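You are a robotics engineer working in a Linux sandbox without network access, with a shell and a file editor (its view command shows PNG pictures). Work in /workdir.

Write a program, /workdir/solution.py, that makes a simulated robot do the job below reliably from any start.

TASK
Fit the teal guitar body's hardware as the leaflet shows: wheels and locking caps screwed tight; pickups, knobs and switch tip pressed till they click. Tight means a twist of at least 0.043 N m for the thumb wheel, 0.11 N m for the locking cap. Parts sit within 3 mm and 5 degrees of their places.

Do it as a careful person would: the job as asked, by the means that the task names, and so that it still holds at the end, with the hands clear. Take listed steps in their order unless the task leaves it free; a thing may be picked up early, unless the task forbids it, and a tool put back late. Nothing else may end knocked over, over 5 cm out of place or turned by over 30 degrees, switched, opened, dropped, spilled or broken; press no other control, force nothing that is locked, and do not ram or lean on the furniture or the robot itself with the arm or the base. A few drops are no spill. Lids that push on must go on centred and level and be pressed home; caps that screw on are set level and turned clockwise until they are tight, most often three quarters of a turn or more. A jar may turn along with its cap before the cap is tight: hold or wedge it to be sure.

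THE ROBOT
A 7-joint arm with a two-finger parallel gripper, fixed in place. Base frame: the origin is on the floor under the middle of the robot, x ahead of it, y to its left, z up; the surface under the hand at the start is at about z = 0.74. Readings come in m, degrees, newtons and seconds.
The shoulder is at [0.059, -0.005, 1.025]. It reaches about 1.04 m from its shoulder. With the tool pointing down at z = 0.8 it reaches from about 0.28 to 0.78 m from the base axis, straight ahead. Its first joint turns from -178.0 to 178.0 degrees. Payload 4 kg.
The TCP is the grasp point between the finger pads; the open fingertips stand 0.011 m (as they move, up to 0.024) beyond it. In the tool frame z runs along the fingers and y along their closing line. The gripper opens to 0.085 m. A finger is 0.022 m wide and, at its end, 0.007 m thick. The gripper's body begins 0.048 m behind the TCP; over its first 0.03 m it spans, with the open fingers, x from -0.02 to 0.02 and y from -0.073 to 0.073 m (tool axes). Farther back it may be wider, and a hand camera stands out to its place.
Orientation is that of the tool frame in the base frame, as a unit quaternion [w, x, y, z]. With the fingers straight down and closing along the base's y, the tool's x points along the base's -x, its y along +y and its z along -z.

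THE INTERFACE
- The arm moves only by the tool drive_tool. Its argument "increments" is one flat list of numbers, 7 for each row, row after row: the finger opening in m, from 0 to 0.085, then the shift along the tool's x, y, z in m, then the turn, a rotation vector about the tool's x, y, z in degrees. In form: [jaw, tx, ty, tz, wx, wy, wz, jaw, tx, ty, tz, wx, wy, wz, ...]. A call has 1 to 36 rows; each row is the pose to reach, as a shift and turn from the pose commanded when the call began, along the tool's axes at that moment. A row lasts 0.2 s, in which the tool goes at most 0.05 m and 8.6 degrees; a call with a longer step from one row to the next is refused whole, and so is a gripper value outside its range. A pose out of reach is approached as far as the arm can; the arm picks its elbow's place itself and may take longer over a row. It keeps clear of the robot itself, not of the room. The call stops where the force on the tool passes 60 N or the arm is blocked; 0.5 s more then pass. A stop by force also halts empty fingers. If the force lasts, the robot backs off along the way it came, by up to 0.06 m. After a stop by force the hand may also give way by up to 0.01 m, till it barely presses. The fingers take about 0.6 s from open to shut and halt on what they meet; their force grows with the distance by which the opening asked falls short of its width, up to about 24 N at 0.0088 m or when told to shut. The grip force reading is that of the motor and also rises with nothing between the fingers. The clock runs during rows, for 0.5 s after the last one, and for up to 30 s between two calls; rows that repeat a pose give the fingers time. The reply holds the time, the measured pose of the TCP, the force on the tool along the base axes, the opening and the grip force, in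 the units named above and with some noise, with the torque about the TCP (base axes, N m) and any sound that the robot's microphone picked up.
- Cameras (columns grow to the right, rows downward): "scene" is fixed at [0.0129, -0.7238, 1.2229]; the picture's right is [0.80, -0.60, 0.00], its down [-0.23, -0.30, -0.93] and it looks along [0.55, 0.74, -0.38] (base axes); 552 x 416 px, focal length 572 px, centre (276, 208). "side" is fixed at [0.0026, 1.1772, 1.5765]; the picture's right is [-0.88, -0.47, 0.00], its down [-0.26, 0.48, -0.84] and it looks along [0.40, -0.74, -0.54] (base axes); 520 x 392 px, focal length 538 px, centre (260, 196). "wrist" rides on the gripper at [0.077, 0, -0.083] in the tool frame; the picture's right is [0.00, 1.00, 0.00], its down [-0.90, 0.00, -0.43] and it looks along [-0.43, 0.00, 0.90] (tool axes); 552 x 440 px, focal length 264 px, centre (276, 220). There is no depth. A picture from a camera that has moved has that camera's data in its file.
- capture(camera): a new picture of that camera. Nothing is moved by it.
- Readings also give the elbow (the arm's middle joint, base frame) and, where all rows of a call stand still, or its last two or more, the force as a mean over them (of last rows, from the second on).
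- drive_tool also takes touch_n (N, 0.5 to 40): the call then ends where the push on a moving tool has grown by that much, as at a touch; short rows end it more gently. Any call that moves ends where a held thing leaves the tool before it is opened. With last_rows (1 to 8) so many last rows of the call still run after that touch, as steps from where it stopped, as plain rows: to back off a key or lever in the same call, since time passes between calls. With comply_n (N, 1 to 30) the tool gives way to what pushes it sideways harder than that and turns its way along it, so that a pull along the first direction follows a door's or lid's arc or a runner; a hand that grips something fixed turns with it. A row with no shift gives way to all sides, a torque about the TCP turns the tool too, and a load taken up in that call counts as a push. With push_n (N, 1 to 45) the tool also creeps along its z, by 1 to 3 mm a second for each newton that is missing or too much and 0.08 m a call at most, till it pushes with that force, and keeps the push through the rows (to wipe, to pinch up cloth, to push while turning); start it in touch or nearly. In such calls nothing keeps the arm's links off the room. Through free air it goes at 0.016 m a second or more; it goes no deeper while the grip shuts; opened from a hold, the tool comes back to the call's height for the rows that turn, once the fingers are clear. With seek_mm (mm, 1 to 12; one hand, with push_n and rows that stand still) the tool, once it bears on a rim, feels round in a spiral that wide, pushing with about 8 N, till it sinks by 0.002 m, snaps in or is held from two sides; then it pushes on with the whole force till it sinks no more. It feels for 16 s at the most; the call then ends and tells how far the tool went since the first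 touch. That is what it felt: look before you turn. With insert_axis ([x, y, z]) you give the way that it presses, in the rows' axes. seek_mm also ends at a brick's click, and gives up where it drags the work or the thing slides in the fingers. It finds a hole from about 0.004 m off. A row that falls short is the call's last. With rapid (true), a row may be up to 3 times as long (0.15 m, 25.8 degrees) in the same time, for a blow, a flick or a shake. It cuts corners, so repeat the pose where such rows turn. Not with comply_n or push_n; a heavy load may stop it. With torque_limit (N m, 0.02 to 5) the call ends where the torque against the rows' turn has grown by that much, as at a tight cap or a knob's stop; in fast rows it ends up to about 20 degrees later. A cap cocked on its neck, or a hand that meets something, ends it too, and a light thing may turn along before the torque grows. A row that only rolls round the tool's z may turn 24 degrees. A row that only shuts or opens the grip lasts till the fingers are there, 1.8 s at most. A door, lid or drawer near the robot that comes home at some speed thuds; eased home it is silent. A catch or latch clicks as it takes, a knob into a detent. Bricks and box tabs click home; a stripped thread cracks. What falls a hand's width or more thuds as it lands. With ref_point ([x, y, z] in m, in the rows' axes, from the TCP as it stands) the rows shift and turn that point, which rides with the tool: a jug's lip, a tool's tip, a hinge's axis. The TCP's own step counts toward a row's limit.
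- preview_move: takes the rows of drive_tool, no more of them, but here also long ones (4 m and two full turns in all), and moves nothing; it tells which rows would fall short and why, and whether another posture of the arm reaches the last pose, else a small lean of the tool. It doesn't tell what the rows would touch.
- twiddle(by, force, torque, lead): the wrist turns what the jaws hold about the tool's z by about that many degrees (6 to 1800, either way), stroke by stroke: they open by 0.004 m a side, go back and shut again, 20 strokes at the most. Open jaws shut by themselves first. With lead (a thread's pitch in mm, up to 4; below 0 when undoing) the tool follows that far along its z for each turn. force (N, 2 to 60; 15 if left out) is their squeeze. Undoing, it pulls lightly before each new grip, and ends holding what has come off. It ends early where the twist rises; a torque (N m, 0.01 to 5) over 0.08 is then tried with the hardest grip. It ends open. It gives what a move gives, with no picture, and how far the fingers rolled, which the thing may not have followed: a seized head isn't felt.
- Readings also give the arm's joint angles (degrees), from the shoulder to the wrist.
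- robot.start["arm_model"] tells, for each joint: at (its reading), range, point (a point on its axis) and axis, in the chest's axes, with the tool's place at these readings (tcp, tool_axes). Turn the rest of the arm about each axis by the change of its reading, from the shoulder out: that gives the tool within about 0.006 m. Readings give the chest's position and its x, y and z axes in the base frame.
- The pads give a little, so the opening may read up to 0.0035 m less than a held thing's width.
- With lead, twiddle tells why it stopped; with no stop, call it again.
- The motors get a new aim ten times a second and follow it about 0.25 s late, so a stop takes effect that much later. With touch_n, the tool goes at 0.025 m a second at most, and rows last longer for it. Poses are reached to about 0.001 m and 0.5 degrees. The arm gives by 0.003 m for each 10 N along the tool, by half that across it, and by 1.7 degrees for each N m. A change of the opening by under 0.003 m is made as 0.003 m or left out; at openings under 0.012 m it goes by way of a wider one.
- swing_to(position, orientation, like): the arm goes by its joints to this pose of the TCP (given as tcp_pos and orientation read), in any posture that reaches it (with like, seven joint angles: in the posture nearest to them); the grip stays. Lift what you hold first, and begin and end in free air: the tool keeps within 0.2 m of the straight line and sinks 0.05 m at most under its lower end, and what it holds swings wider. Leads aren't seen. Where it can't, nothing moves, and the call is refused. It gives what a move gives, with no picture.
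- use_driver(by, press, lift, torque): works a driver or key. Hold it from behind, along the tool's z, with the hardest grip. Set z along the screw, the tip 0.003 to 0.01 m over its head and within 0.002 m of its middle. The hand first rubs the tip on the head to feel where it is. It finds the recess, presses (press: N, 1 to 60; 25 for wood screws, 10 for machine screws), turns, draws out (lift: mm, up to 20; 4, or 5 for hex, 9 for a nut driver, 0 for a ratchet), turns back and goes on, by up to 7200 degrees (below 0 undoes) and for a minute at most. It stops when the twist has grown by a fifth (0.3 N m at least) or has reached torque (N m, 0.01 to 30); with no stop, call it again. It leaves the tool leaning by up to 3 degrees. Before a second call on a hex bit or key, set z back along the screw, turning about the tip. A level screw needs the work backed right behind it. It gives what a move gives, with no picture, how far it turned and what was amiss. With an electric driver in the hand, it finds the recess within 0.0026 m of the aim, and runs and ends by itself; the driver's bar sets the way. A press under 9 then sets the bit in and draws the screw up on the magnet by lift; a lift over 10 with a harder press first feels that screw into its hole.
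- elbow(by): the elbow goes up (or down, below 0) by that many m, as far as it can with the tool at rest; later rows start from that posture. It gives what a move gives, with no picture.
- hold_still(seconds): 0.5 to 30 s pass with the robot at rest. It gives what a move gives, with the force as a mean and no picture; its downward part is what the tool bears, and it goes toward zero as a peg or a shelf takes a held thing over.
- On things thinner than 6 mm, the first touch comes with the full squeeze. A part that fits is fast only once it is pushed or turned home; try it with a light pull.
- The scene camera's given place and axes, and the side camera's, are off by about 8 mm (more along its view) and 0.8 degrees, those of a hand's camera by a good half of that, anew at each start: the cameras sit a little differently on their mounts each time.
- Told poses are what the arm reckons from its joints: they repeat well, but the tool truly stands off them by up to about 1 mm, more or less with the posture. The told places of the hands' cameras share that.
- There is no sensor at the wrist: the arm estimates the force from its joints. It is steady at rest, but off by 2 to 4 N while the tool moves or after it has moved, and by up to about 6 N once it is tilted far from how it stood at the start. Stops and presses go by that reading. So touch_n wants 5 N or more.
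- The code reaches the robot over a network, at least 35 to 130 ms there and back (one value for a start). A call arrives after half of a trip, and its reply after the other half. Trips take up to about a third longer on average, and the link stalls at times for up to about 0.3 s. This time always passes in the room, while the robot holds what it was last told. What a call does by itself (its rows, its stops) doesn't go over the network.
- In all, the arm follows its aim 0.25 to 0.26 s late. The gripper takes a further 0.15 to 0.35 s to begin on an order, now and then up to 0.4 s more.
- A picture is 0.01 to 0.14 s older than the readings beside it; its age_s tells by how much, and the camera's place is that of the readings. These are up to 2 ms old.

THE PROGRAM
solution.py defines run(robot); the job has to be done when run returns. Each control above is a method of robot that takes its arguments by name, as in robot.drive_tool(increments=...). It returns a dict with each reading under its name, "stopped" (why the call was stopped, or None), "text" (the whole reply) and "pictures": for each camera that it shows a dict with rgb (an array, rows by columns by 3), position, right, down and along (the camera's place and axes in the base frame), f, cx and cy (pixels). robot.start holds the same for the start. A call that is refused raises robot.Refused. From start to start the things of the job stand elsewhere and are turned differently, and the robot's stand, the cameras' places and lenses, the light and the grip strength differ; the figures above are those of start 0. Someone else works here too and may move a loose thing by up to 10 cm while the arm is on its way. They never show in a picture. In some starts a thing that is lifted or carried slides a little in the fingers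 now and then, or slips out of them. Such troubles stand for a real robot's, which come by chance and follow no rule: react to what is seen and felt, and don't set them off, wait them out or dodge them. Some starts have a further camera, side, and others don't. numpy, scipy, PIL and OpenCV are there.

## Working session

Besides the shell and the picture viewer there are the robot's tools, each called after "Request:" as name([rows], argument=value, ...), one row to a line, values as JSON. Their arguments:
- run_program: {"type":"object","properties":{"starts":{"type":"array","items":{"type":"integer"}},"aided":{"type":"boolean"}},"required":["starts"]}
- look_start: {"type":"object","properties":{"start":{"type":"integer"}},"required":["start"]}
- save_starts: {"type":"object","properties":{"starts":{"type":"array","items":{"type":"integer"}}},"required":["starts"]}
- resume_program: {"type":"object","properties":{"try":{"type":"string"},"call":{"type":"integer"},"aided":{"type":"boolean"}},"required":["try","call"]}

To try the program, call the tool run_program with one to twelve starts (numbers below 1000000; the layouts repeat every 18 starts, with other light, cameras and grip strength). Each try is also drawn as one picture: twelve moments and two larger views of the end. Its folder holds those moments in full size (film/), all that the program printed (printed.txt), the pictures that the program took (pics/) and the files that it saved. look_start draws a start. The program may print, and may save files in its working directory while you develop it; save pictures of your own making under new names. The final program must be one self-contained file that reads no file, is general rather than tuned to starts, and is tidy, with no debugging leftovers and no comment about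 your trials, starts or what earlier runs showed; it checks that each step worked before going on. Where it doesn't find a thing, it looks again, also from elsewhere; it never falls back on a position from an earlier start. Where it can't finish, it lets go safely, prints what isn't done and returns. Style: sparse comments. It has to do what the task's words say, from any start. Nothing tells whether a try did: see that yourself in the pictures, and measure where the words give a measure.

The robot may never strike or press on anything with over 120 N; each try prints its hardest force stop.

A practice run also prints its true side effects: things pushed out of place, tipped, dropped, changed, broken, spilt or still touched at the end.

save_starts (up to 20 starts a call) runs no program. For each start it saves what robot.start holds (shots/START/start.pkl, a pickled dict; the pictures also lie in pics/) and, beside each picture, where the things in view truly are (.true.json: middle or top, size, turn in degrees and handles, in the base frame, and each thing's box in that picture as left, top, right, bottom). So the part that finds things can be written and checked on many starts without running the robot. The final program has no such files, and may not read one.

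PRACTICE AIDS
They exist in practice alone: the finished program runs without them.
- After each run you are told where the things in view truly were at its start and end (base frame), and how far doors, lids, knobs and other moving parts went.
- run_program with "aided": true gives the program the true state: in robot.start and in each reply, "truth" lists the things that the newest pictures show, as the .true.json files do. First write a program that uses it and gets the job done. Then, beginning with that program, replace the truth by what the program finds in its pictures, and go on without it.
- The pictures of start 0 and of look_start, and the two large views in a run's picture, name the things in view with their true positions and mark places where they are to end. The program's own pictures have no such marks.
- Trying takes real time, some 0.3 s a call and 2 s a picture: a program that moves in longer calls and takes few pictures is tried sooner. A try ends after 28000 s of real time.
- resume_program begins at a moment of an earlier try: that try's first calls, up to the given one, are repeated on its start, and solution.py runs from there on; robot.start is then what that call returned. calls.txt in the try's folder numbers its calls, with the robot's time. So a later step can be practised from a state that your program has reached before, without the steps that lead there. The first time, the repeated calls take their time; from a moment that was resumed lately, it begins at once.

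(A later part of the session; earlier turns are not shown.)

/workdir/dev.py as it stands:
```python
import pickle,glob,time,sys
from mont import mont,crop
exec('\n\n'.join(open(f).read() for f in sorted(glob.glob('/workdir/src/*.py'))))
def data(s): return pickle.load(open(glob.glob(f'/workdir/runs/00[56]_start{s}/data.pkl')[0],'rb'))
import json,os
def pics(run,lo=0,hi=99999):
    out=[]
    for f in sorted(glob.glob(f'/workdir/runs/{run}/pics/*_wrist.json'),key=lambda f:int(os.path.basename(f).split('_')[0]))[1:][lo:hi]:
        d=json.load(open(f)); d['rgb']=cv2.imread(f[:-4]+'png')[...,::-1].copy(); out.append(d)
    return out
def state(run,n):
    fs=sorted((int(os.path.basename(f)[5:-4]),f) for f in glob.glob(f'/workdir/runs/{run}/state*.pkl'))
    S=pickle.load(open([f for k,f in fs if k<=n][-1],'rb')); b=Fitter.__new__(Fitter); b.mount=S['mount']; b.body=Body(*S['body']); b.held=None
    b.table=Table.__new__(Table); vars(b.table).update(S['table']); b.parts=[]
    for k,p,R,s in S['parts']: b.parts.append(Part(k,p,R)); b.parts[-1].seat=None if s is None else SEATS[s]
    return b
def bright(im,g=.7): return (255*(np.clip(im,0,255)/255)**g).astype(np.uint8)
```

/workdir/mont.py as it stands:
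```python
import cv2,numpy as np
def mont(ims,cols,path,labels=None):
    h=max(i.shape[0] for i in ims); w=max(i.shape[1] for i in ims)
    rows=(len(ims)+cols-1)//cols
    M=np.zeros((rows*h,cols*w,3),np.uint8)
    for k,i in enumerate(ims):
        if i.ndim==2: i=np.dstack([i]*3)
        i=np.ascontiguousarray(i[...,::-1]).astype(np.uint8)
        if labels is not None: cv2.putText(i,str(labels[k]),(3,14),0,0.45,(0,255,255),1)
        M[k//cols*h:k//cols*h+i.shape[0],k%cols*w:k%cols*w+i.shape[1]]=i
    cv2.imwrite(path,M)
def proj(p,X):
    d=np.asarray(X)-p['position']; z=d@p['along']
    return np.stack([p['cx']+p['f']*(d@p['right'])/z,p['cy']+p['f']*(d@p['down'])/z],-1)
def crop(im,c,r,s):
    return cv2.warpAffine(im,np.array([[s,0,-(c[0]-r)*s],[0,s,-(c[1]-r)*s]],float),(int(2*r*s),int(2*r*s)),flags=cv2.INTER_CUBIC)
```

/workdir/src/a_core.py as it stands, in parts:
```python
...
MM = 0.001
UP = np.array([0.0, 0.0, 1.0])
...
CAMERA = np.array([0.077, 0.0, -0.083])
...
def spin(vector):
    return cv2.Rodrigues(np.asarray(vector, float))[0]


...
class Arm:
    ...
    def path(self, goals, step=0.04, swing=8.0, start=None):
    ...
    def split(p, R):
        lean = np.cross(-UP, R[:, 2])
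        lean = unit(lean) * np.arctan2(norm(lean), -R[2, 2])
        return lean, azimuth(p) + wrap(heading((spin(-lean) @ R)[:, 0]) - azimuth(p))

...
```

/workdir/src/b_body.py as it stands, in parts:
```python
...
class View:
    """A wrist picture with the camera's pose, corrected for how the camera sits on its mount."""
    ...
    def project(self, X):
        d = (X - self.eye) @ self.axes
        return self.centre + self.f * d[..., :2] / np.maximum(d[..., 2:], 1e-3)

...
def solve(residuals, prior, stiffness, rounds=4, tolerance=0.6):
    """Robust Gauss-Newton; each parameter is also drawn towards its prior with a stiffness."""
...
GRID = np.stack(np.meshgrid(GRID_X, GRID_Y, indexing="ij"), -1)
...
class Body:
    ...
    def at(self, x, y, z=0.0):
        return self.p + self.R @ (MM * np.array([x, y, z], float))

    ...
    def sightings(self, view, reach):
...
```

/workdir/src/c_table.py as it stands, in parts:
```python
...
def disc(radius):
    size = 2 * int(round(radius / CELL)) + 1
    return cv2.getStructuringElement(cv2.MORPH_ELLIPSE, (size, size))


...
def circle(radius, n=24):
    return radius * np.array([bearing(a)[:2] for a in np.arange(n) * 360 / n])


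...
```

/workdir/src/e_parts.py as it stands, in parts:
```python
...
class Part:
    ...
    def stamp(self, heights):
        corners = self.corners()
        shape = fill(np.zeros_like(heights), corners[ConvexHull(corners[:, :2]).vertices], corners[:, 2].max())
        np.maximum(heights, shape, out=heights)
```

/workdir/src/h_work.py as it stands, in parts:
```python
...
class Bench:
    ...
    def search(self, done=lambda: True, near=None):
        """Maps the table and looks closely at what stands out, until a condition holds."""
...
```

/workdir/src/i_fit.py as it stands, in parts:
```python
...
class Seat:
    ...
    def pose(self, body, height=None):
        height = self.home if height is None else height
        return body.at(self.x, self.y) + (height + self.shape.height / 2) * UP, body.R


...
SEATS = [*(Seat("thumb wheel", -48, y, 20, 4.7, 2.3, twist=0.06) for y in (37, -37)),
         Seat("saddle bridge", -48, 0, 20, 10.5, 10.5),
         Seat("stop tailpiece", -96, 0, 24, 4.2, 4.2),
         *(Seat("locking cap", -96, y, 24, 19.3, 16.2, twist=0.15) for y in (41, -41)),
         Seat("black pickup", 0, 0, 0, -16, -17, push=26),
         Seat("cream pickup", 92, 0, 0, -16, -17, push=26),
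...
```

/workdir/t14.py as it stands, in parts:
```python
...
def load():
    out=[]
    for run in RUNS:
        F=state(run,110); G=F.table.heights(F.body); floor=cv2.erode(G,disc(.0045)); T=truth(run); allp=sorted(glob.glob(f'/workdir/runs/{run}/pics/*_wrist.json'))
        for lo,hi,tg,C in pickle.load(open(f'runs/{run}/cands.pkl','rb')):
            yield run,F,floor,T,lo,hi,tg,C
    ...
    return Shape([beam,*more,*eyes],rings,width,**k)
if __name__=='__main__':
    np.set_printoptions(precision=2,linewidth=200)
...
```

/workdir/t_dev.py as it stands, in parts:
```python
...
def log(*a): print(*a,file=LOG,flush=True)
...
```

```bash
cd /workdir && cat src/b_body.py
```

```text
# ---------------------------------------------------------------- pictures

class View:
    """A wrist picture with the camera's pose, corrected for how the camera sits on its mount."""

    def __init__(self, picture, mount):
        self.image = picture["rgb"].astype(np.float32)
        axes = np.array([picture["right"], picture["down"], picture["along"]], float).T
        self.told = np.array(picture["position"], float), Rotation.from_matrix(axes).as_matrix()
        self.f = picture["f"]
        self.centre = np.array([picture["cx"], picture["cy"]]) - 0.5
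        self.hand = self.scene = None
        self.remount(mount)

    def remount(self, mount):
        self.eye = self.told[0] + self.told[1] @ mount[:3]
        self.axes = self.told[1] @ spin(mount[3:])

    def project(self, X):
        d = (X - self.eye) @ self.axes
        return self.centre + self.f * d[..., :2] / np.maximum(d[..., 2:], 1e-3)

    def sample(self, q, image=None):
        image = self.image if image is None else image
        flat = q.reshape(-1, 2).astype(np.float32)
        grid = np.pad(flat, ((0, -len(flat) % 256), (0, 0))).reshape(-1, 256, 2)
        out = cv2.remap(image, grid, None, cv2.INTER_LINEAR, borderMode=cv2.BORDER_REPLICATE)
        return out.reshape(-1, *image.shape[2:])[:len(flat)].reshape(q.shape[:-1] + image.shape[2:])

    def clear(self, q):
        """Which image points lie in the picture and off the open fingers."""
        u, v = np.abs(q[..., 0] - self.centre[0]), q[..., 1]
        limit = np.where(u < 68, 375, 250 + np.maximum(u - 135, 0) * 0.6)
        return (u < self.centre[0] - 4) & (v > 4) & (v < limit)

    def shows(self, P):
        """Which points lie in the picture with nothing known in front of them."""
        q = self.project(P)
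        if self.hand is None:
            shown = self.clear(q)
        else:
            shown = (np.abs(q - self.centre) < self.centre - 4).all(1) & ~behind_fingers(self.eye, P, *self.hand)
        if self.scene is not None:
            ray = P[:, None] + unit(self.eye - P)[:, None] * (0.7 * MM * np.arange(1, 11)[:, None] ** 2)
            shown &= (ray[..., 2] > read_map(self.scene, ray) - 0.003).all(1)
        return shown

    def normals(self, P, T):
        """Image points and image normals of edge points with tangents T."""
        q = self.project(P)
        t = unit(self.project(P + 1e-4 * T) - q)
        return q, np.stack([t[..., 1], -t[..., 0]], -1)

    def edges(self, q, n, reach, contrast):
        """The offset along n, and the strength, of the best edge near each image point."""
        s = np.arange(-reach - 1.5, reach + 1.51, 0.5)
        line = q[:, None] + n[:, None] * s[:, None]
        side = np.stack([-n[:, 1], n[:, 0]], -1)[:, None]
        profile = sum(self.sample(line + k * side) for k in (-1, 0, 1)) / 3
        g, s = contrast(profile[:, 2:] - profile[:, :-2], profile), s[1:-1]
        peak = np.zeros(g.shape, bool)
        peak[:, 2:-2] = (g[:, 2:-2] >= g[:, 1:-3]) & (g[:, 2:-2] >= g[:, 3:-1])
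        worth = np.sqrt(np.maximum(g, 0)) * peak * np.exp(-0.5 * (s / reach) ** 2)
        k, i = np.clip(worth.argmax(1), 2, len(s) - 3), np.arange(len(q))
        w = np.maximum(g[i[:, None], k[:, None] + np.arange(-2, 3)] - 0.5 * g[i, k, None], 0)
        return s[k] + 0.5 * (w @ np.arange(-2, 3)) / (w.sum(1) + 1e-9), g[i, k] * (worth.max(1) > 0)


def tealness(rgb):
    return (rgb[..., 1] + rgb[..., 2]) / 2 - rgb[..., 0]


def solve(residuals, prior, stiffness, rounds=4, tolerance=0.6):
    """Robust Gauss-Newton; each parameter is also drawn towards its prior with a stiffness."""
    x = np.zeros(len(prior))
    r0 = residuals(x)
    J = np.stack([(residuals(h) - r0) / 1e-5 for h in 1e-5 * np.eye(len(x))], 1)
    for _ in range(rounds):
        w = 1 / (1 + ((r0 + J @ x) / tolerance) ** 2)
        H = (J.T * w) @ J + np.diag(stiffness ** 2)
        x = np.linalg.solve(H, stiffness ** 2 * prior - (J.T * w) @ r0)
    return x, r0 + J @ x


# The table is mapped from above on this grid.
CELL = 1.5 * MM
GRID_X, GRID_Y = np.arange(0.15, 1.05, CELL), np.arange(-0.8, 0.8, CELL)
GRID = np.stack(np.meshgrid(GRID_X, GRID_Y, indexing="ij"), -1)


def to_cells(P):
    return (np.asarray(P)[..., :2] - (GRID_X[0], GRID_Y[0])) / CELL


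def fill(canvas, outline, value):
    corners = np.round(to_cells(outline)[:, ::-1] * 16).astype(np.int32)
    return cv2.fillPoly(canvas, [corners], float(value), shift=4)


def from_above(view, z):
    """The picture laid on a level plane, and where that is valid."""
    q = view.project(np.dstack([GRID, np.full(GRID.shape[:2], z)]))
    return view.sample(q), view.clear(q)


# ---------------------------------------------------------------- the guitar body

# Body frame: on its top at the middle of the rear pickup's cavity, x towards the neck.
OUTLINE = MM * np.array([
    (201.9, 34.2), (205.2, 52.2), (208.0, 67.0), (207.5, 79.0), (203.3, 96.7), (195.1, 107.8),
    (177.4, 117.9), (141.5, 125.5), (114.6, 121.6), (102.7, 118.4), (78.7, 111.4), (48.6, 101.9),
    (27.2, 104.7), (6.2, 114.1), (-11.8, 122.4), (-35.9, 133.7), (-77.7, 150.2), (-98.1, 151.9),
    (-109.3, 150.6), (-141.8, 141.7), (-156.3, 132.7), (-165.0, 125.8), (-176.4, 111.2),
    (-185.1, 96.4), (-191.2, 81.3), (-201.6, 42.9), (-203.2, 10.0), (-203.3, -2.0),
    (-200.6, -37.9), (-198.1, -55.8), (-191.0, -79.6), (-181.0, -103.4), (-169.9, -121.4),
    (-161.7, -129.6), (-155.7, -133.7), (-147.0, -139.3), (-132.0, -146.0), (-117.2, -151.0),
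    (-93.4, -155.6), (-75.6, -155.3), (-45.7, -148.1), (-27.8, -141.3), (-6.6, -129.1),
    (26.4, -107.9), (41.4, -104.5), (50.5, -104.7), (62.6, -105.4), (86.7, -110.6),
    (113.6, -119.2), (143.4, -119.0), (164.5, -113.2), (175.3, -104.2), (177.0, -101.3),
    (176.5, -92.0), (169.9, -83.7), (155.0, -72.0), (146.7, -60.2), (144.2, -50.8),
    (146.6, -44.9), (155.3, -39.5), (173.5, -37.1), (182.5, -37.8)])
BODY_HEIGHT = 42 * MM
SWITCH = (154, 84)


def rectangle(x, y, length, width):
    return MM * np.array([(x + a * length / 2, y + b * width / 2)
                          for a, b in ((1, -1), (1, 1), (-1, 1), (-1, -1))])


CAVITIES = [rectangle(0, 0, 39.6, 71.5), rectangle(92, 0, 39.6, 71.5)]
NECK_POCKET = rectangle(160, 0, 60.6, 56.3)


def lifted(P, z=0.0):
    return np.column_stack([P, np.full(len(P), z)])


def body_edges():
    """Points where the teal top ends, their outward normals, and which are on the outline."""
    s = np.r_[0, np.cumsum(norm(np.diff(OUTLINE, axis=0), axis=1))]
    curve, s = CubicSpline(s, OUTLINE), np.arange(0.004, s[-1], 0.006)
    P, N = [lifted(curve(s))], [lifted(unit(curve(s, 1))[:, ::-1] * (1, -1))]
    for corners, sides in ((CAVITIES[0], range(4)), (CAVITIES[1], range(4)), (NECK_POCKET, (1, 2, 3))):
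        for k in sides:
            a, b = corners[k - 4], corners[k - 3]
            P.append(lifted(a + np.linspace(0.1, 0.9, 12)[:, None] * (b - a)))
            N.append(lifted(np.tile(unit(b - a)[::-1] * (-1, 1), (12, 1))))
    ring = np.array([bearing(a) for a in range(0, 360, 15)])
    P.append(MM * (17.3 * ring + (*SWITCH, 1)))
    N.append(-ring)
    P = np.vstack(P)
    return P, np.vstack(N), np.arange(len(P)) < len(s)


class Body:
    POINTS, NORMALS, OUTER = body_edges()

    def __init__(self, p, R):
        self.p, self.R = p, R

    def at(self, x, y, z=0.0):
        return self.p + self.R @ (MM * np.array([x, y, z], float))

    def world(self, P):
        return lifted(P) @ self.R.T + self.p

    def sightings(self, view, reach):
        P, N = self.POINTS @ self.R.T + self.p, self.NORMALS @ self.R.T
        q, n = view.normals(P, np.cross(UP, N))
        n *= np.sign(((view.project(P + MM * N) - q) * n).sum(1))[:, None]
        use = view.shows(P) & (norm(P - view.eye, axis=1) < 0.45)
        use &= ~self.OUTER | (((view.eye - P) * N).sum(1) < 0)
        if not use.any():
            return self.POINTS[use], q[use], n[use], 0
        offset, strength = view.edges(q[use], n[use], reach, lambda d, _: -tealness(d))
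        found = strength > 7
        return self.POINTS[use][found], (q[use] + n[use] * offset[:, None])[found], n[use][found], use.sum()

    def fit(self, views, reaches, mount=None):
        """Refines the body's pose, and the camera's mount if given; returns the share of its edges found."""
        share = 1.0
        for reach in reaches:
            seen = [self.sightings(view, reach) for view in views]
            expected = sum(s[3] for s in seen)
            if expected < 12:
                break

            def residuals(x):
                R, out = spin(x[3] * UP) @ self.R, []
                for view, (P, e, n, _) in zip(views, seen):
                    if mount is not None:
                        view.remount(mount + x[4:])
                    out.append(((view.project(P @ R.T + self.p + x[:3]) - e) * n).sum(1))
                return np.concatenate(out)

            prior = np.array([0, 0, TABLE + BODY_HEIGHT - self.p[2], 0])
            stiffness = np.array([2000, 2000, 10000 if reach > 4 or len(views) < 3 else 300, 300.0])
            if mount is not None:
                prior, stiffness = np.r_[prior, -mount], np.r_[stiffness, [300] * 3, [200] * 3]
            x, r = solve(residuals, prior, stiffness, 8, max(0.4, reach / 4))
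            self.p, self.R = self.p + x[:3], spin(x[3] * UP) @ self.R
            if mount is not None:
                mount += x[4:]
                for view in views:
                    view.remount(mount)
            share = np.sum(np.abs(r) < 1) / expected
        return share


def find_body(views):
    """The body's rough pose from the teal patch that it makes on the table."""
    votes = np.zeros(GRID.shape[:2], np.float32)
    count = np.full(GRID.shape[:2], 1e-3, np.float32)
    for view in views:
        rgb, valid = from_above(view, TABLE + BODY_HEIGHT)
        votes += valid & (tealness(rgb) > 0.3 * rgb[..., 1] + 5)
        count += valid
    teal = cv2.morphologyEx((votes / count > 0.4).astype(np.uint8), cv2.MORPH_OPEN, np.ones((7, 7)))
    labels, found = ndimage.label(teal)
    if not found:
        return None
    teal = ndimage.binary_fill_holes(labels == 1 + np.bincount(labels.ravel())[1:].argmax())
    moments = cv2.moments(OUTLINE.astype(np.float32))
    middle = np.array([moments["m10"], moments["m01"], 0]) / moments["m00"]
    centre = np.r_[GRID[teal].mean(0), TABLE + BODY_HEIGHT]

    def overlap(body):
        shape = fill(np.zeros(teal.shape, np.uint8), body.world(OUTLINE), 1) > 0
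        return (shape & teal).sum() / (shape | teal).sum()

    best = max((Body(centre - turn(UP, a) @ middle, turn(UP, a)) for a in range(0, 360, 2)), key=overlap)
    return best if overlap(best) > 0.6 else None
```

```bash
cd /workdir && export OMP_NUM_THREADS=1 OPENBLAS_NUM_THREADS=1 && ls -d runs/01* | sed 's/_start.*//' | sort | uniq -c; cat > t32.py <<'E'
import re,glob,numpy as np,pickle
from scipy.optimize import least_squares
S=[]
for f in sorted(glob.glob('runs/01[0-7]_start*/log.txt')):
    cur=None
    for l in open(f):
        m=re.search(r'c(\d+) p(\d+) set_on \[([a-z ]+) (-?\d+),(-?\d+)',l)
        if m: cur=dict(run=f.split('/')[1],c=int(m[1]),pic=int(m[2]),kind=m[3],xy=(int(m[4]),int(m[5])),P=[],ok=True,F=[]); S.append(cur); continue
        if cur is None: continue
        m=re.search(r'feel_down .*tool xy \[ *(\S+) +(\S+) *\] h (\S+) F(\[.*\])',l)
        if m: cur['P'].append([float(m[1]),float(m[2]),float(m[3])]); cur['F'].append(eval(m[4]))
        elif 'put_down' in l or 'RAISED' in l: cur['ok']=False; cur=None
        elif 'height_on' in l or ' screw ' in l: cur=None
pickle.dump(S,open('seq.pkl','wb'))
for kind in ('thumb wheel','saddle bridge','stop tailpiece','locking cap','pickup','knob','switch tip'):
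    Q=[s for s in S if kind in s['kind'] and s['P']]; n=np.array([len(s['P']) for s in Q])
    print(kind,len(Q),'first',(n==1).sum(),'<=3',(n<=3).sum(),'<=8',(n<=8).sum(),'fail',sum(not s['ok'] for s in Q))
    E=np.array([s['P'][-1][:2] for s in Q if s['ok']]); print('   final mean',E.mean(0).round(2),'sd',E.std(0).round(2))
    rows=[]
    for s in Q:
        if s['ok'] and len(s['P'])>3:
            P=np.array(s['P']); rows+=[(np.hypot(*(p[:2]-P[-1,:2])),p[2]-P[:-1,2].max()) for p in P[:-1]]
    if rows:
        rows=np.array(rows)
        print('   ',[ (a,int(k.sum()),rows[k,1].mean().round(1),rows[k,1].std().round(1)) for a in np.arange(0,4.5,.5) for k in [(rows[:,0]>=a)&(rows[:,0]<a+.5)] if k.any()].__repr__().replace('np.float64',''))
E
python3 t32.py
```

```text
      4 runs/010
      2 runs/011
      1 runs/012
      1 runs/013
      8 runs/014
      3 runs/015
      1 runs/016
     12 runs/017
thumb wheel 44 first 25 <=3 37 <=8 43 fail 0
   final mean [-0.35 -0.  ] sd [0.52 0.44]
    [((0.5), 8, (-1.8), (0.7)), ((1.0), 11, (-1.3), (0.5)), ((1.5), 10, (-0.8), (0.3)), ((2.0), 6, (-0.2), (0.2)), ((2.5), 11, (-0.1), (0.1))]
saddle bridge 20 first 16 <=3 19 <=8 19 fail 0
   final mean [-0.1  -0.03] sd [0.49 0.32]
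    [((0.0), 1, (-2.0), (0.0)), ((0.5), 3, (-1.8), (0.2)), ((1.0), 1, (-1.2), (0.0)), ((1.5), 2, (-0.7), (0.1)), ((2.0), 1, (-0.3), (0.0)), ((2.5), 3, (-0.1), (0.0))]
stop tailpiece 19 first 17 <=3 17 <=8 19 fail 0
   final mean [ 0.05 -0.05] sd [0.36 0.37]
    [((0.0), 1, (-1.8), (0.0)), ((0.5), 2, (-1.9), (0.3)), ((1.0), 4, (-1.0), (0.5)), ((1.5), 2, (-0.3), (0.3)), ((2.0), 2, (-0.1), (0.1))]
locking cap 38 first 35 <=3 38 <=8 38 fail 0
   final mean [-0.19  0.01] sd [0.43 0.42]
pickup 38 first 31 <=3 37 <=8 38 fail 0
   final mean [-0.25  0.11] sd [0.37 0.29]
    [((0.0), 2, (-1.6), (0.0)), ((2.0), 1, (0.0), (0.0)), ((2.5), 1, (-0.1), (0.0))]
knob 98 first 11 <=3 25 <=8 46 fail 24
   final mean [-0.81 -0.19] sd [0.6  0.65]
    [((0.0), 18, (-1.9), (0.3)), ((0.5), 76, (-1.6), (0.5)), ((1.0), 106, (-1.2), (0.5)), ((1.5), 94, (-0.8), (0.4)), ((2.0), 75, (-0.4), (0.3)), ((2.5), 70, (-0.2), (0.2)), ((3.0), 46, (-0.2), (0.1)), ((3.5), 11, (-0.2), (0.1)), ((4.0), 6, (-0.2), (0.2))]
switch tip 15 first 8 <=3 10 <=8 13 fail 0
   final mean [-0.11  0.12] sd [0.3  0.52]
    [((0.0), 14, (-0.6), (0.6)), ((0.5), 9, (-1.1), (0.7)), ((1.0), 4, (-1.2), (0.8)), ((1.5), 4, (-0.6), (0.1)), ((2.0), 5, (-0.4), (0.3)), ((2.5), 3, (-0.6), (0.3))]
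```

```bash
cd /workdir && export OMP_NUM_THREADS=1 OPENBLAS_NUM_THREADS=1 && cat > t33.py <<'E'
import pickle,numpy as np,cv2
S=pickle.load(open('seq.pkl','rb'))
C=np.mgrid[-4:4.01:.1,-4:4.01:.1].reshape(2,-1).T
def fit(P,k,r0):
    r=np.linalg.norm(C[:,None]-P[:,:2],axis=-1); res=P[:,2]-k*np.minimum(r,r0); res-=res.mean(1,keepdims=True)
    e=np.minimum(res**2,.5).sum(1); i=e.argmin(); return e[i],C[i],r[i],res[i]
Q=[s for s in S if 'knob' in s['kind'] and len(s['P'])>8]
for k in (.7,.85,1,1.2):
    print(k,[round(np.sqrt(sum(fit(np.array(s['P'][:-1]),k,r0)[0] for s in Q)/sum(len(s['P'])-1 for s in Q)),3) for r0 in (2,2.4,2.8,3.2,3.6)])
im=np.full((600,900,3),255,np.uint8)
for s in Q:
    P=np.array(s['P'][:-1]); e,c,r,res=fit(P,1,2.8); h0=(P[:,2]-np.minimum(r,2.8)).mean()
    print(s['run'],s['kind'][:4],s['xy'],len(P),'centre',c.round(1),'h0 %.1f'%(h0+2.8),'rmin %.2f'%r.min(),'succ %.2f'%np.linalg.norm(s['P'][-1][:2]-c) if s['ok'] else '', 'sd %.2f'%res.std())
    for a,h in zip(r,P[:,2]-h0): cv2.circle(im,(int(a*150),int(550-h*150)),2,(0,0,0),-1)
cv2.imwrite('v/a.png',im)
E
python3 t33.py
```

```text
0.7 [np.float64(0.228), np.float64(0.188), np.float64(0.175), np.float64(0.176), np.float64(0.181)]
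0.85 [np.float64(0.189), np.float64(0.152), np.float64(0.15), np.float64(0.158), np.float64(0.165)]
1 [np.float64(0.163), np.float64(0.143), np.float64(0.154), np.float64(0.163), np.float64(0.171)]
1.2 [np.float64(0.156), np.float64(0.164), np.float64(0.179), np.float64(0.187), np.float64(0.194)]
014_start37 volu (-38, -90) 11 centre [ 0.1 -0.7] h0 11.6 rmin 0.41 succ 0.76 sd 0.17
014_start37 volu (-70, -130) 10 centre [ 0.2 -1.4] h0 11.1 rmin 0.58 succ 0.71 sd 0.15
014_start40 tone (-134, -121) 10 centre [-0.6 -1.3] h0 10.7 rmin 1.06 succ 0.42 sd 0.22
014_start46 volu (-38, -90) 14 centre [-2.4  0.4] h0 10.1 rmin 1.08 succ 0.81 sd 0.19
014_start46 volu (-70, -130) 11 centre [-1.5  0.3] h0 10.4 rmin 0.42 succ 0.32 sd 0.19
014_start46 tone (-100, -87) 12 centre [-2.7  0.5] h0 9.5 rmin 0.78 succ 1.02 sd 0.12
014_start46 tone (-134, -121) 19 centre [-2.6  0.4] h0 9.8 rmin 1.22 succ 0.57 sd 0.19
017_start56 volu (-38, -90) 23 centre [-0.4 -1. ] h0 10.2 rmin 0.14  sd 0.19
017_start57 volu (-38, -90) 11 centre [-1.7 -0.6] h0 10.3 rmin 0.82 succ 0.32 sd 0.12
017_start57 volu (-70, -130) 18 centre [-1.  -1.3] h0 10.6 rmin 0.54 succ 0.22 sd 0.22
017_start57 tone (-100, -87) 15 centre [-1.  -1.1] h0 10.2 rmin 0.32 succ 0.45 sd 0.20
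017_start59 volu (-38, -90) 23 centre [-1.9 -1.7] h0 9.2 rmin 0.81  sd 0.14
017_start59 volu (-38, -90) 23 centre [-2.2 -1.5] h0 9.7 rmin 0.67  sd 0.15
017_start59 volu (-38, -90) 23 centre [-3. -1.] h0 9.6 rmin 0.60  sd 0.17
017_start59 volu (-38, -90) 23 centre [-2.8 -1.3] h0 9.5 rmin 1.03  sd 0.13
017_start59 volu (-38, -90) 22 centre [-2.7 -0.9] h0 9.9 rmin 1.26 succ 0.58 sd 0.11
017_start59 volu (-70, -130) 23 centre [-0.4 -1.7] h0 10.0 rmin 0.41  sd 0.21
017_start59 volu (-70, -130) 13 centre [-1.2 -2. ] h0 9.8 rmin 1.20 succ 0.54 sd 0.15
017_start59 tone (-100, -87) 23 centre [-2.4 -2.2] h0 9.3 rmin 1.24  sd 0.12
017_start59 tone (-100, -87) 23 centre [-2.2 -2. ] h0 9.5 rmin 1.36  sd 0.10
017_start59 tone (-100, -87) 9 centre [-1.8 -1.6] h0 9.9 rmin 1.39 succ 0.30 sd 0.14
017_start59 tone (-134, -121) 23 centre [-3.6 -1.1] h0 9.4 rmin 1.71  sd 0.10
017_start59 tone (-134, -121) 23 centre [-3.7 -1.6] h0 9.7 rmin 1.34  sd 0.08
017_start59 tone (-134, -121) 23 centre [-4.   1.8] h0 9.7 rmin 2.06  sd 0.12
017_start59 tone (-134, -121) 23 centre [-3.1 -3.1] h0 9.3 rmin 2.33  sd 0.08
017_start59 tone (-134, -121) 23 centre [-4.  -1.9] h0 9.4 rmin 1.78  sd 0.13
017_start59 tone (-134, -121) 23 centre [ 1.4 -3.7] h0 9.4 rmin 2.66  sd 0.12
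017_start59 tone (-134, -121) 23 centre [-4.  -0.9] h0 9.9 rmin 2.45  sd 0.11
017_start59 tone (-134, -121) 23 centre [-3.8 -1.8] h0 9.5 rmin 2.05  sd 0.11
017_start59 tone (-134, -121) 23 centre [-4.  -1.5] h0 9.4 rmin 2.01  sd 0.13
017_start59 tone (-134, -121) 23 centre [-4.  -1.5] h0 9.8 rmin 2.16  sd 0.12
017_start59 tone (-134, -121) 23 centre [-4.  -0.9] h0 9.8 rmin 2.02  sd 0.07
017_start59 tone (-134, -121) 23 centre [-3.8 -1.3] h0 9.2 rmin 1.70  sd 0.14
017_start59 tone (-134, -121) 23 centre [-4.  -0.7] h0 9.7 rmin 1.40  sd 0.13
017_start59 tone (-134, -121) 23 centre [-3.1  3.2] h0 9.5 rmin 2.70  sd 0.11
017_start61 volu (-38, -90) 16 centre [-1.4 -1.6] h0 9.7 rmin 0.85 succ 0.61 sd 0.18
017_start61 volu (-70, -130) 8 centre [-1.5 -1.6] h0 9.6 rmin 1.66 succ 0.63 sd 0.13
017_start61 tone (-100, -87) 20 centre [-1.5 -2.1] h0 9.6 rmin 0.81 succ 0.54 sd 0.15
017_start61 tone (-134, -121) 15 centre [-2.1 -0.8] h0 9.5 rmin 0.99 succ 0.80 sd 0.10
017_start62 tone (-134, -121) 10 centre [-1.  1.] h0 11.1 rmin 0.80 succ 0.32 sd 0.19
017_start63 volu (-38, -90) 10 centre [-2.   0.4] h0 10.0 rmin 0.90 succ 0.76 sd 0.16
017_start63 volu (-70, -130) 14 centre [-2.2  1.2] h0 10.7 rmin 1.17 succ 0.78 sd 0.21
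017_start63 tone (-100, -87) 23 centre [-2.2  1.4] h0 10.5 rmin 0.58  sd 0.19
017_start63 tone (-100, -87) 17 centre [-1.6  1.3] h0 10.4 rmin 0.81 succ 0.54 sd 0.14
017_start63 tone (-134, -121) 21 centre [-1.5  1.7] h0 10.5 rmin 1.08 succ 0.61 sd 0.14
017_start64 tone (-134, -121) 8 centre [-1.2  1.1] h0 10.2 rmin 1.12 succ 0.81 sd 0.18
017_start66 tone (-134, -121) 8 centre [-1.9  0.5] h0 10.5 rmin 1.17 succ 0.91 sd 0.10
017_start68 volu (-70, -130) 20 centre [ 0. -1.] h0 11.2 rmin 0.14 succ 0.50 sd 0.17
017_start68 tone (-100, -87) 22 centre [-1.7 -1.3] h0 9.7 rmin 0.85 succ 0.36 sd 0.15
017_start68 tone (-134, -121) 23 centre [-2.  -0.6] h0 10.4 rmin 0.63 succ 0.32 sd 0.14
017_start69 volu (-70, -130) 23 centre [ 0.  -0.1] h0 11.1 rmin 0.14  sd 0.31
017_start69 volu (-70, -130) 23 centre [-0.4 -0.1] h0 11.1 rmin 0.32 succ 0.41 sd 0.21
```

```bash
cd /workdir && export OMP_NUM_THREADS=1 OPENBLAS_NUM_THREADS=1 && cat > t34.py <<'E'
from dev import *
import inspect
S=pickle.load(open('seq.pkl','rb'))
C=np.mgrid[-4.5:4.51:.1,-4:4.01:.1].reshape(2,-1).T
def cone(s):
    P=np.array(s['P']); F=P[:-1] if s['ok'] else P
    L=np.zeros(len(C))
    if len(F)>1:
        r=norm(C[:,None]-F[:,:2],axis=-1); res=F[:,2]-np.minimum(r,2.5); res-=res.mean(1,keepdims=True); L+=np.minimum(res**2/.04,9).sum(1)
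    if s['ok']: L+=norm(C-P[-1,:2],axis=1)**2/.16
    w=np.exp(-(L-L.min())/2); w/=w.sum(); c=w@C; return c,np.sqrt(w@((C-c)**2).sum(1))
def fitb(body,views,reaches,z,zs,xs=2000,ys=300):
    b=Body(body.p,body.R)
    for reach in reaches:
        seen=[b.sightings(v,reach) for v in views]
        if sum(s[3] for s in seen)<12: break
        def res(x):
            R=spin(x[3]*UP)@b.R
            return np.concatenate([((v.project(P@R.T+b.p+x[:3])-e)*n).sum(1) for v,(P,e,n,_) in zip(views,seen)])
        x,r=solve(res,np.array([0,0,z-b.p[2],0]),np.array([xs,xs,zs,ys],float),8,max(.4,reach/4))
        b.p,b.R=b.p+x[:3],spin(x[3]*UP)@b.R
    return b
def picn(run,n):
    fs=sorted(glob.glob(f'/workdir/runs/{run}/pics/*_wrist.json'),key=lambda f:int(os.path.basename(f).split('_')[0]))[1:]
    d=json.load(open(fs[n])); d['rgb']=cv2.imread(fs[n][:-4]+'png')[...,::-1].copy(); return d
if __name__=='__main__':
  out=[]; last=None
  for s in S:
    if s['run']<'014' or not s['P'] or s['run'][:3]=='016': continue
    key=(s['run'],s['kind'],s['xy'])
    if key==last: continue
    last=key
    try: F=state(s['run'],s['c'])
    except Exception as e: continue
    seat=[q for q in SEATS if q.kind==s['kind'] and (q.x,q.y)==s['xy']][0]
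    v=View(picn(s['run'],s['pic']+1),F.mount); R=v.told[1]@np.array([[0,1,0],[-.9,0,-.43],[-.43,0,.9]])/.9975; R=Rotation.from_matrix(R).as_matrix(); p=v.told[0]-R@CAMERA
    v.hand=p,R,seat.shape.width
    scene=np.zeros(GRID.shape[:2],np.float32)
    for q in F.parts: q.stamp(scene)
    Part(seat.kind,*seat.pose(F.body,seat.rim+.012)).stamp(scene); v.scene=cv2.dilate(scene,disc(.003))
    A=fitb(F.body,[v],(6,3,2,2),.782,10000); c,sd=cone(s); true=A.at(seat.x,seat.y)+R@np.r_[c*MM,0]
    B=fitb(F.body,[v],(6,3,2,2),F.body.p[2],10000); D=fitb(F.body,[v],(6,3,2,2),F.body.p[2],300); C0=state(s['run'],110).body
    E=fitb(C0,[v],(6,3,2,2),C0.p[2],10000)
    e=[((true-b.at(seat.x,seat.y))@R)[:2]/MM for b in (A,B,D,F.body,C0,E)]
    out.append((s,SEATS.index(seat),sd,np.array(e),true,R,v,F.body,C0))
    if 'knob' in s['kind']: print(s['run'][-7:],SEATS.index(seat),'sd%.1f'%sd,' '.join('%5.1f,%4.1f'%tuple(x) for x in e),'z %.1f %.1f %.1f'%((F.body.p[2]-.782)/MM,(D.p[2]-.782)/MM,(C0.p[2]-.782)/MM))
  for k in range(13):
    e=np.array([o[3] for o in out if o[1]==k and o[2]<1]); print(k,len(e),' | '.join('%5.2f %5.2f (%.2f %.2f)'%(*e[:,m].mean(0),*e[:,m].std(0)) for m in range(6)))
  pickle.dump([o[:6] for o in out],open('seat.pkl','wb'))
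E
python3 t34.py
```

```text
start36 8 sd0.4  -0.9, 0.0  -0.8, 0.1  -0.8, 0.2  -0.3, 0.5  -0.5,-0.4  -0.7, 0.3 z -0.2 -0.3 -0.4
start36 9 sd0.5  -0.4, 0.2  -0.2, 0.2  -0.3, 0.2  -0.1, 0.7  -0.1,-0.4  -0.2, 0.3 z -0.4 -0.2 -0.4
start36 10 sd0.5   0.2, 0.6   0.4, 0.7   0.1, 0.4   0.1, 0.7   0.3,-0.3   0.4, 0.8 z -0.3 0.2 -0.4
start36 11 sd0.3  -0.7, 0.5  -0.7, 0.5  -0.5, 0.6   0.3, 0.2   0.3,-0.4  -0.7, 0.7 z -0.0 -0.4 -0.4
start37 8 sd0.2   0.1,-1.1   0.7,-0.7  -0.2,-1.3   0.0,-0.7   0.1, 0.8   0.4,-0.9 z -0.7 0.4 -0.3
start37 9 sd0.2   0.2,-1.2   0.4,-1.1   0.7,-1.1   0.2,-0.6  -0.5, 1.0   0.4,-1.2 z -0.3 -0.6 -0.3
start37 10 sd0.5  -0.8,-0.8  -0.3,-0.7  -0.8,-0.8  -0.7,-0.9  -1.9, 0.8  -0.5,-0.7 z -0.3 0.0 -0.3
start37 11 sd0.3  -1.2,-0.7  -0.8,-0.7  -0.8,-0.7  -0.7,-0.6  -2.4, 0.9  -0.8,-0.7 z -0.3 -0.2 -0.3
start38 8 sd0.5  -0.2,-0.1  -0.3,-0.1  -0.3,-0.1   0.1, 0.1  -0.0,-0.1  -0.3,-0.1 z 0.1 0.1 0.1
start38 9 sd0.6   0.0, 0.0  -0.0,-0.0   0.0, 0.0   0.0,-0.0  -0.1,-0.0  -0.1,-0.0 z -0.0 -0.0 0.1
start38 10 sd0.6  -0.2, 0.1  -0.2, 0.1  -0.1, 0.1  -0.1, 0.5   0.0,-0.0  -0.3, 0.0 z -0.0 -0.0 0.1
start38 11 sd0.5  -0.8, 0.2  -0.8, 0.2  -0.5, 0.3  -0.4, 0.3  -0.4, 0.0  -1.0, 0.2 z 0.1 -0.3 0.1
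start40 8 sd0.4   0.2,-1.2   0.4,-1.1   0.1,-1.3   0.4,-0.6   0.3,-0.3   0.5,-1.1 z -0.2 0.1 -0.4
start40 9 sd0.6  -0.2,-0.9   0.2,-0.9   0.2,-0.9   0.0,-0.5  -0.7, 0.2   0.1,-0.9 z -0.4 -0.4 -0.4
start40 10 sd0.5  -0.7,-1.4   0.0,-1.2  -0.4,-1.3  -0.4,-0.8  -1.1,-0.4  -0.3,-1.3 z -0.5 -0.2 -0.4
start40 11 sd0.4  -0.6,-1.1  -0.4,-1.1  -0.2,-1.1  -0.4,-1.0  -1.2,-0.6  -0.2,-1.0 z -0.2 -0.3 -0.4
start46 8 sd0.2  -2.0, 0.3  -1.1, 0.6  -1.5, 0.5  -0.5, 0.3  -0.3, 0.4  -0.6, 0.7 z -0.8 -0.5 -1.3
start46 9 sd0.2  -1.3, 0.3  -0.3, 0.2  -0.1, 0.2   0.0,-0.0   0.3,-0.0  -0.0, 0.2 z -0.9 -1.1 -1.3
start46 10 sd0.2  -2.2, 0.5   0.1, 0.7  -0.5, 0.6   0.2, 0.7   0.1, 0.3  -0.2, 0.7 z -1.4 -1.0 -1.3
start46 11 sd0.2  -2.2, 0.3  -0.8, 0.4  -0.2, 0.4   0.2, 0.3   0.1, 0.1  -0.7, 0.6 z -1.0 -1.4 -1.3
start52 8 sd0.6  -0.3,-0.3  -0.1,-0.1  -0.2,-0.2  -0.2, 0.2   0.4, 0.2  -0.2,-0.2 z -0.3 -0.2 -0.2
start52 9 sd0.6  -0.5, 0.1  -0.5, 0.1  -0.3, 0.2  -0.4, 0.3  -0.0, 0.2  -0.4, 0.2 z -0.0 -0.3 -0.2
start52 10 sd0.6  -0.5, 0.0  -0.4, 0.1  -0.8,-0.3  -0.6,-0.1  -0.2,-0.2  -0.5, 0.2 z -0.1 0.6 -0.2
start52 11 sd0.4  -1.0,-0.2  -1.0,-0.2  -1.2,-0.3  -0.7,-0.5  -0.5,-0.4  -1.0,-0.1 z -0.0 0.2 -0.2
start56 8 sd0.1  -0.4,-0.9   0.2,-0.4   0.1,-0.5   0.2,-0.2   0.5,-0.4   0.3,-0.3 z -0.8 -0.6 -1.0
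start56 9 sd0.6   0.0,-0.5   0.4,-0.4   0.5,-0.3   0.0, 0.0   0.2,-0.2   0.6,-0.3 z -0.6 -0.8 -1.0
start56 10 sd0.6  -1.0, 0.2  -0.6, 0.6  -0.8, 0.4  -0.7, 0.6  -0.6, 0.2  -0.5, 0.8 z -0.7 -0.4 -1.0
start56 11 sd0.4  -1.1, 0.0  -0.8, 0.2  -0.8, 0.2  -0.0,-0.1  -0.2,-0.3  -0.8, 0.3 z -0.6 -0.7 -1.0
start57 8 sd0.2  -1.4,-0.5  -1.2, 0.3  -0.3, 0.0  -0.9,-0.5  -0.7, 0.2  -1.0, 0.3 z -0.5 -1.4 -0.8
start57 9 sd0.2  -0.8,-1.0  -0.1,-0.8  -0.2,-0.8  -0.4,-0.3  -0.9, 0.0  -0.3,-0.8 z -1.0 -1.0 -0.8
start57 10 sd0.1  -0.8,-0.9  -0.4,-0.3  -0.5,-0.5  -0.2,-0.3  -0.7,-0.2  -0.5,-0.4 z -1.0 -0.6 -0.8
start57 11 sd0.3  -1.4,-0.2  -1.1, 0.0  -1.3,-0.2  -1.2,-0.3  -1.3,-0.1  -1.1,-0.0 z -0.8 -0.1 -0.8
start59 8 sd0.2  -1.7,-1.4   0.3,-1.1  -0.4,-1.2   0.3,-1.3  -0.4,-0.7  -0.0,-1.1 z -1.8 -1.2 -1.5
start59 9 sd0.1  -0.4,-1.3  -0.0,-0.9   0.4,-0.7  -0.3,-0.4   0.2,-0.8   0.5,-0.7 z -0.8 -1.4 -1.5
start59 10 sd0.2  -2.2,-1.9  -0.4,-0.6  -1.0,-1.0   0.0,-0.5  -0.7,-1.0  -0.9,-0.9 z -1.9 -1.4 -1.5
start59 11 sd0.5  -3.3,-1.0  -1.1,-0.5  -0.5,-0.4  -0.6,-0.4  -0.7,-1.0  -0.8,-0.5 z -1.3 -1.7 -1.5
start60 8 sd0.6   0.2, 0.3   0.2, 0.3  -0.4,-0.0   0.0, 0.4   0.2,-0.2   0.2, 0.3 z -0.0 0.7 0.0
start60 9 sd0.6   0.8, 0.4   1.0, 0.4   0.9, 0.4   0.6, 0.8   0.8,-0.0   0.8, 0.4 z -0.3 -0.2 0.0
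start60 10 sd0.6  -0.2, 0.3  -0.2, 0.3  -0.0, 0.5  -0.1, 0.8   0.2, 0.1  -0.3, 0.4 z -0.1 -0.3 0.0
start60 11 sd0.6   0.1, 0.6   0.0, 0.6   0.0, 0.5  -0.1, 0.9   0.5, 0.3   0.0, 0.7 z 0.1 0.2 0.0
start61 8 sd0.2  -1.2,-1.3   0.3,-0.5  -0.4,-0.8   0.6,-0.7   0.4,-1.3   0.1,-0.6 z -1.8 -1.0 -1.6
start61 9 sd0.3  -1.3,-1.2  -0.8,-0.9  -0.4,-0.7  -0.6,-0.4   0.2,-1.3  -0.3,-0.7 z -0.9 -1.5 -1.6
start61 10 sd0.2  -1.3,-1.8  -0.7,-1.1  -0.8,-1.2  -0.3,-1.1   0.2,-1.7  -0.6,-0.8 z -1.2 -1.0 -1.6
start61 11 sd0.2  -1.8,-0.6  -1.1,-0.4  -0.9,-0.3  -0.1,-0.6   0.5,-1.3  -1.0,-0.3 z -1.3 -1.4 -1.6
start62 8 sd0.5  -0.7, 0.2  -0.4, 0.4  -0.6, 0.3  -0.5, 0.5  -0.5, 0.0  -0.3, 0.5 z -0.4 -0.1 -0.4
start62 9 sd0.6  -0.4,-0.3  -0.1,-0.2   0.2,-0.2   0.0, 0.3  -0.2,-0.3  -0.1,-0.2 z -0.5 -0.8 -0.4
start62 10 sd0.6   0.0, 0.1   0.3, 0.4   0.0, 0.2   0.3, 0.2  -0.1,-0.4   0.1, 0.5 z -0.5 -0.1 -0.4
start62 11 sd0.2  -0.8, 0.8  -0.3, 0.9  -0.3, 0.9   0.0, 0.6  -0.3,-0.0  -0.4, 0.9 z -0.4 -0.4 -0.4
start63 8 sd0.2  -1.7, 0.3  -0.6, 0.4  -1.3, 0.4  -0.7, 1.0  -0.6, 0.0  -0.5, 0.4 z -0.8 -0.3 -0.9
start63 9 sd0.2  -1.9, 1.0  -0.5, 0.7  -0.9, 0.7  -0.3, 0.9  -0.4, 0.2  -1.0, 0.8 z -1.4 -1.0 -0.9
start63 10 sd0.2  -1.7, 1.2  -0.0, 1.1  -0.3, 1.1  -0.1, 1.0   0.3, 0.3  -0.2, 1.2 z -1.0 -0.9 -0.9
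start63 11 sd0.1  -1.3, 1.4   0.0, 1.1  -0.3, 1.1  -0.1, 0.8   0.3, 0.4  -0.1, 1.2 z -1.0 -0.7 -0.9
start64 8 sd0.6  -0.5,-0.3   0.2,-0.0  -0.2,-0.2   0.5, 1.0   1.2,-1.1   0.6, 0.2 z -0.6 -0.2 -1.1
start64 9 sd0.6  -1.0, 0.1  -0.1, 0.1  -0.1, 0.1  -0.2, 0.6   0.8,-1.0   0.0, 0.1 z -0.9 -0.9 -1.1
start64 10 sd0.4  -1.0, 0.3   0.4, 0.3   0.0, 0.3   0.5, 0.9   1.8,-0.6   0.8, 0.3 z -0.8 -0.6 -1.1
start64 11 sd0.3  -1.0, 0.7  -0.1, 0.7   0.0, 0.7   0.7,-0.0   2.0,-0.8   0.4, 0.8 z -0.6 -0.7 -1.1
start66 8 sd0.4  -1.2,-0.0  -0.5, 0.4  -0.9, 0.2  -0.1, 0.6  -0.3,-0.0  -0.4, 0.4 z -0.8 -0.4 -0.9
start66 9 sd0.4  -1.0, 0.3  -0.6, 0.4  -0.3, 0.5  -0.7, 0.7  -0.2, 0.0  -0.3, 0.4 z -0.5 -1.0 -0.9
start66 10 sd0.4  -0.5, 0.1  -0.2, 0.5  -0.4, 0.2  -0.3, 0.6  -0.2, 0.0  -0.2, 0.9 z -0.6 -0.1 -0.9
start66 11 sd0.3  -1.3, 0.4  -0.2, 0.4  -0.4, 0.4  -0.0, 0.4   0.1,-0.2  -0.1, 0.5 z -0.8 -0.6 -0.9
start68 8 sd0.4  -0.5,-0.8  -0.0,-0.6  -0.5,-0.8  -0.2,-0.4  -0.3, 0.2   0.1,-0.6 z -0.4 0.0 -0.5
start68 9 sd0.1  -0.1,-0.9   0.2,-0.9   0.5,-0.8   0.2,-0.1  -0.3, 0.5   0.4,-0.8 z -0.3 -0.7 -0.5
start68 10 sd0.1  -1.4,-1.1  -0.7,-0.8  -1.0,-1.0  -0.5,-0.9  -1.7,-0.0  -1.0,-0.8 z -0.6 -0.3 -0.5
start68 11 sd0.1  -1.7,-0.5  -1.0,-0.5  -0.4,-0.4  -0.6,-0.5  -1.7, 0.1  -1.0,-0.4 z -0.5 -0.8 -0.5
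start69 8 sd0.5  -0.7,-0.0  -0.1, 0.2  -0.7,-0.0  -0.1, 0.4  -0.5,-0.0  -0.1, 0.2 z -0.6 0.0 -0.6
start69 9 sd0.1   0.0,-0.2   0.8,-0.1   0.7,-0.2   1.1,-0.1   0.2,-0.3   0.6,-0.2 z -0.8 -0.8 -0.6
start69 10 sd0.6  -0.5,-0.4   0.2,-0.2   0.0,-0.3   0.3, 0.3  -0.5,-0.1   0.2,-0.2 z -0.5 -0.4 -0.6
start69 11 sd0.6  -1.0, 0.9  -0.3, 0.9  -0.1, 0.9   0.4, 0.6  -0.5, 0.1  -0.3, 1.0 z -0.5 -0.6 -0.6
0 20 -0.60 -0.00 (0.44 0.59) | -0.56 -0.26 (0.39 0.49) | -0.58 -0.18 (0.41 0.47) | -0.12 -0.05 (0.45 0.50) | -0.12 -0.05 (0.45 0.50) | -0.56 -0.26 (0.39 0.49)
1 20 -0.08 -0.00 (0.49 0.30) |  0.07 -0.12 (0.39 0.35) |  0.06 -0.14 (0.38 0.34) | -0.42 -0.21 (0.38 0.41) | -0.23 -0.18 (0.46 0.43) |  0.11 -0.16 (0.41 0.35)
2 18 -0.13 -0.06 (0.54 0.32) | -0.12 -0.24 (0.56 0.28) | -0.11 -0.13 (0.55 0.30) |  0.19 -0.16 (0.54 0.41) | -0.01 -0.22 (0.62 0.31) | -0.12 -0.25 (0.56 0.28)
3 17  0.07 -0.08 (0.33 0.42) |  0.10 -0.17 (0.34 0.30) |  0.09 -0.17 (0.35 0.30) |  0.19 -0.11 (0.45 0.30) |  0.19 -0.15 (0.55 0.41) |  0.08 -0.22 (0.38 0.29)
4 17 -0.29 -0.01 (0.42 0.45) | -0.44 -0.12 (0.35 0.41) | -0.44 -0.11 (0.39 0.41) | -0.19  0.02 (0.45 0.51) | -0.17 -0.03 (0.43 0.43) | -0.49 -0.18 (0.37 0.41)
5 17 -0.07  0.04 (0.37 0.41) |  0.01 -0.03 (0.40 0.38) |  0.01 -0.05 (0.42 0.37) | -0.14 -0.12 (0.43 0.44) |  0.01 -0.21 (0.46 0.35) |  0.09 -0.06 (0.42 0.36)
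6 17 -0.31  0.05 (0.35 0.34) | -0.32 -0.31 (0.37 0.36) | -0.32 -0.08 (0.36 0.38) |  0.06 -0.11 (0.44 0.42) | -0.13 -0.28 (0.44 0.48) | -0.31 -0.39 (0.38 0.39)
7 17 -0.24  0.13 (0.44 0.30) | -0.24  0.02 (0.48 0.31) | -0.23 -0.03 (0.48 0.34) | -0.18 -0.03 (0.57 0.39) | -0.15 -0.17 (0.55 0.37) | -0.24 -0.02 (0.48 0.33)
8 17 -0.76 -0.40 (0.67 0.59) | -0.16 -0.12 (0.53 0.53) | -0.50 -0.29 (0.41 0.57) | -0.08  0.03 (0.40 0.63) | -0.06 -0.16 (0.51 0.51) | -0.11 -0.10 (0.43 0.56)
9 17 -0.49 -0.31 (0.65 0.67) | -0.02 -0.24 (0.48 0.55) |  0.09 -0.20 (0.48 0.53) | -0.04  0.11 (0.42 0.48) | -0.03 -0.13 (0.44 0.53) |  0.04 -0.21 (0.45 0.54)
10 17 -0.88 -0.29 (0.69 0.87) | -0.17 -0.01 (0.34 0.67) | -0.43 -0.15 (0.38 0.70) | -0.15  0.09 (0.35 0.70) | -0.29 -0.19 (0.83 0.54) | -0.27  0.04 (0.44 0.72)
11 17 -1.25  0.09 (0.72 0.69) | -0.62  0.14 (0.40 0.60) | -0.50  0.16 (0.39 0.61) | -0.20  0.01 (0.47 0.55) | -0.33 -0.19 (0.97 0.53) | -0.57  0.23 (0.44 0.62)
12 13  0.06  0.07 (0.45 0.55) |  0.34 -0.08 (0.46 0.55) |  0.58 -0.20 (0.53 0.56) | -0.05  0.36 (0.75 0.99) |  0.16 -0.26 (0.62 0.49) |  0.34 -0.08 (0.46 0.56)
```

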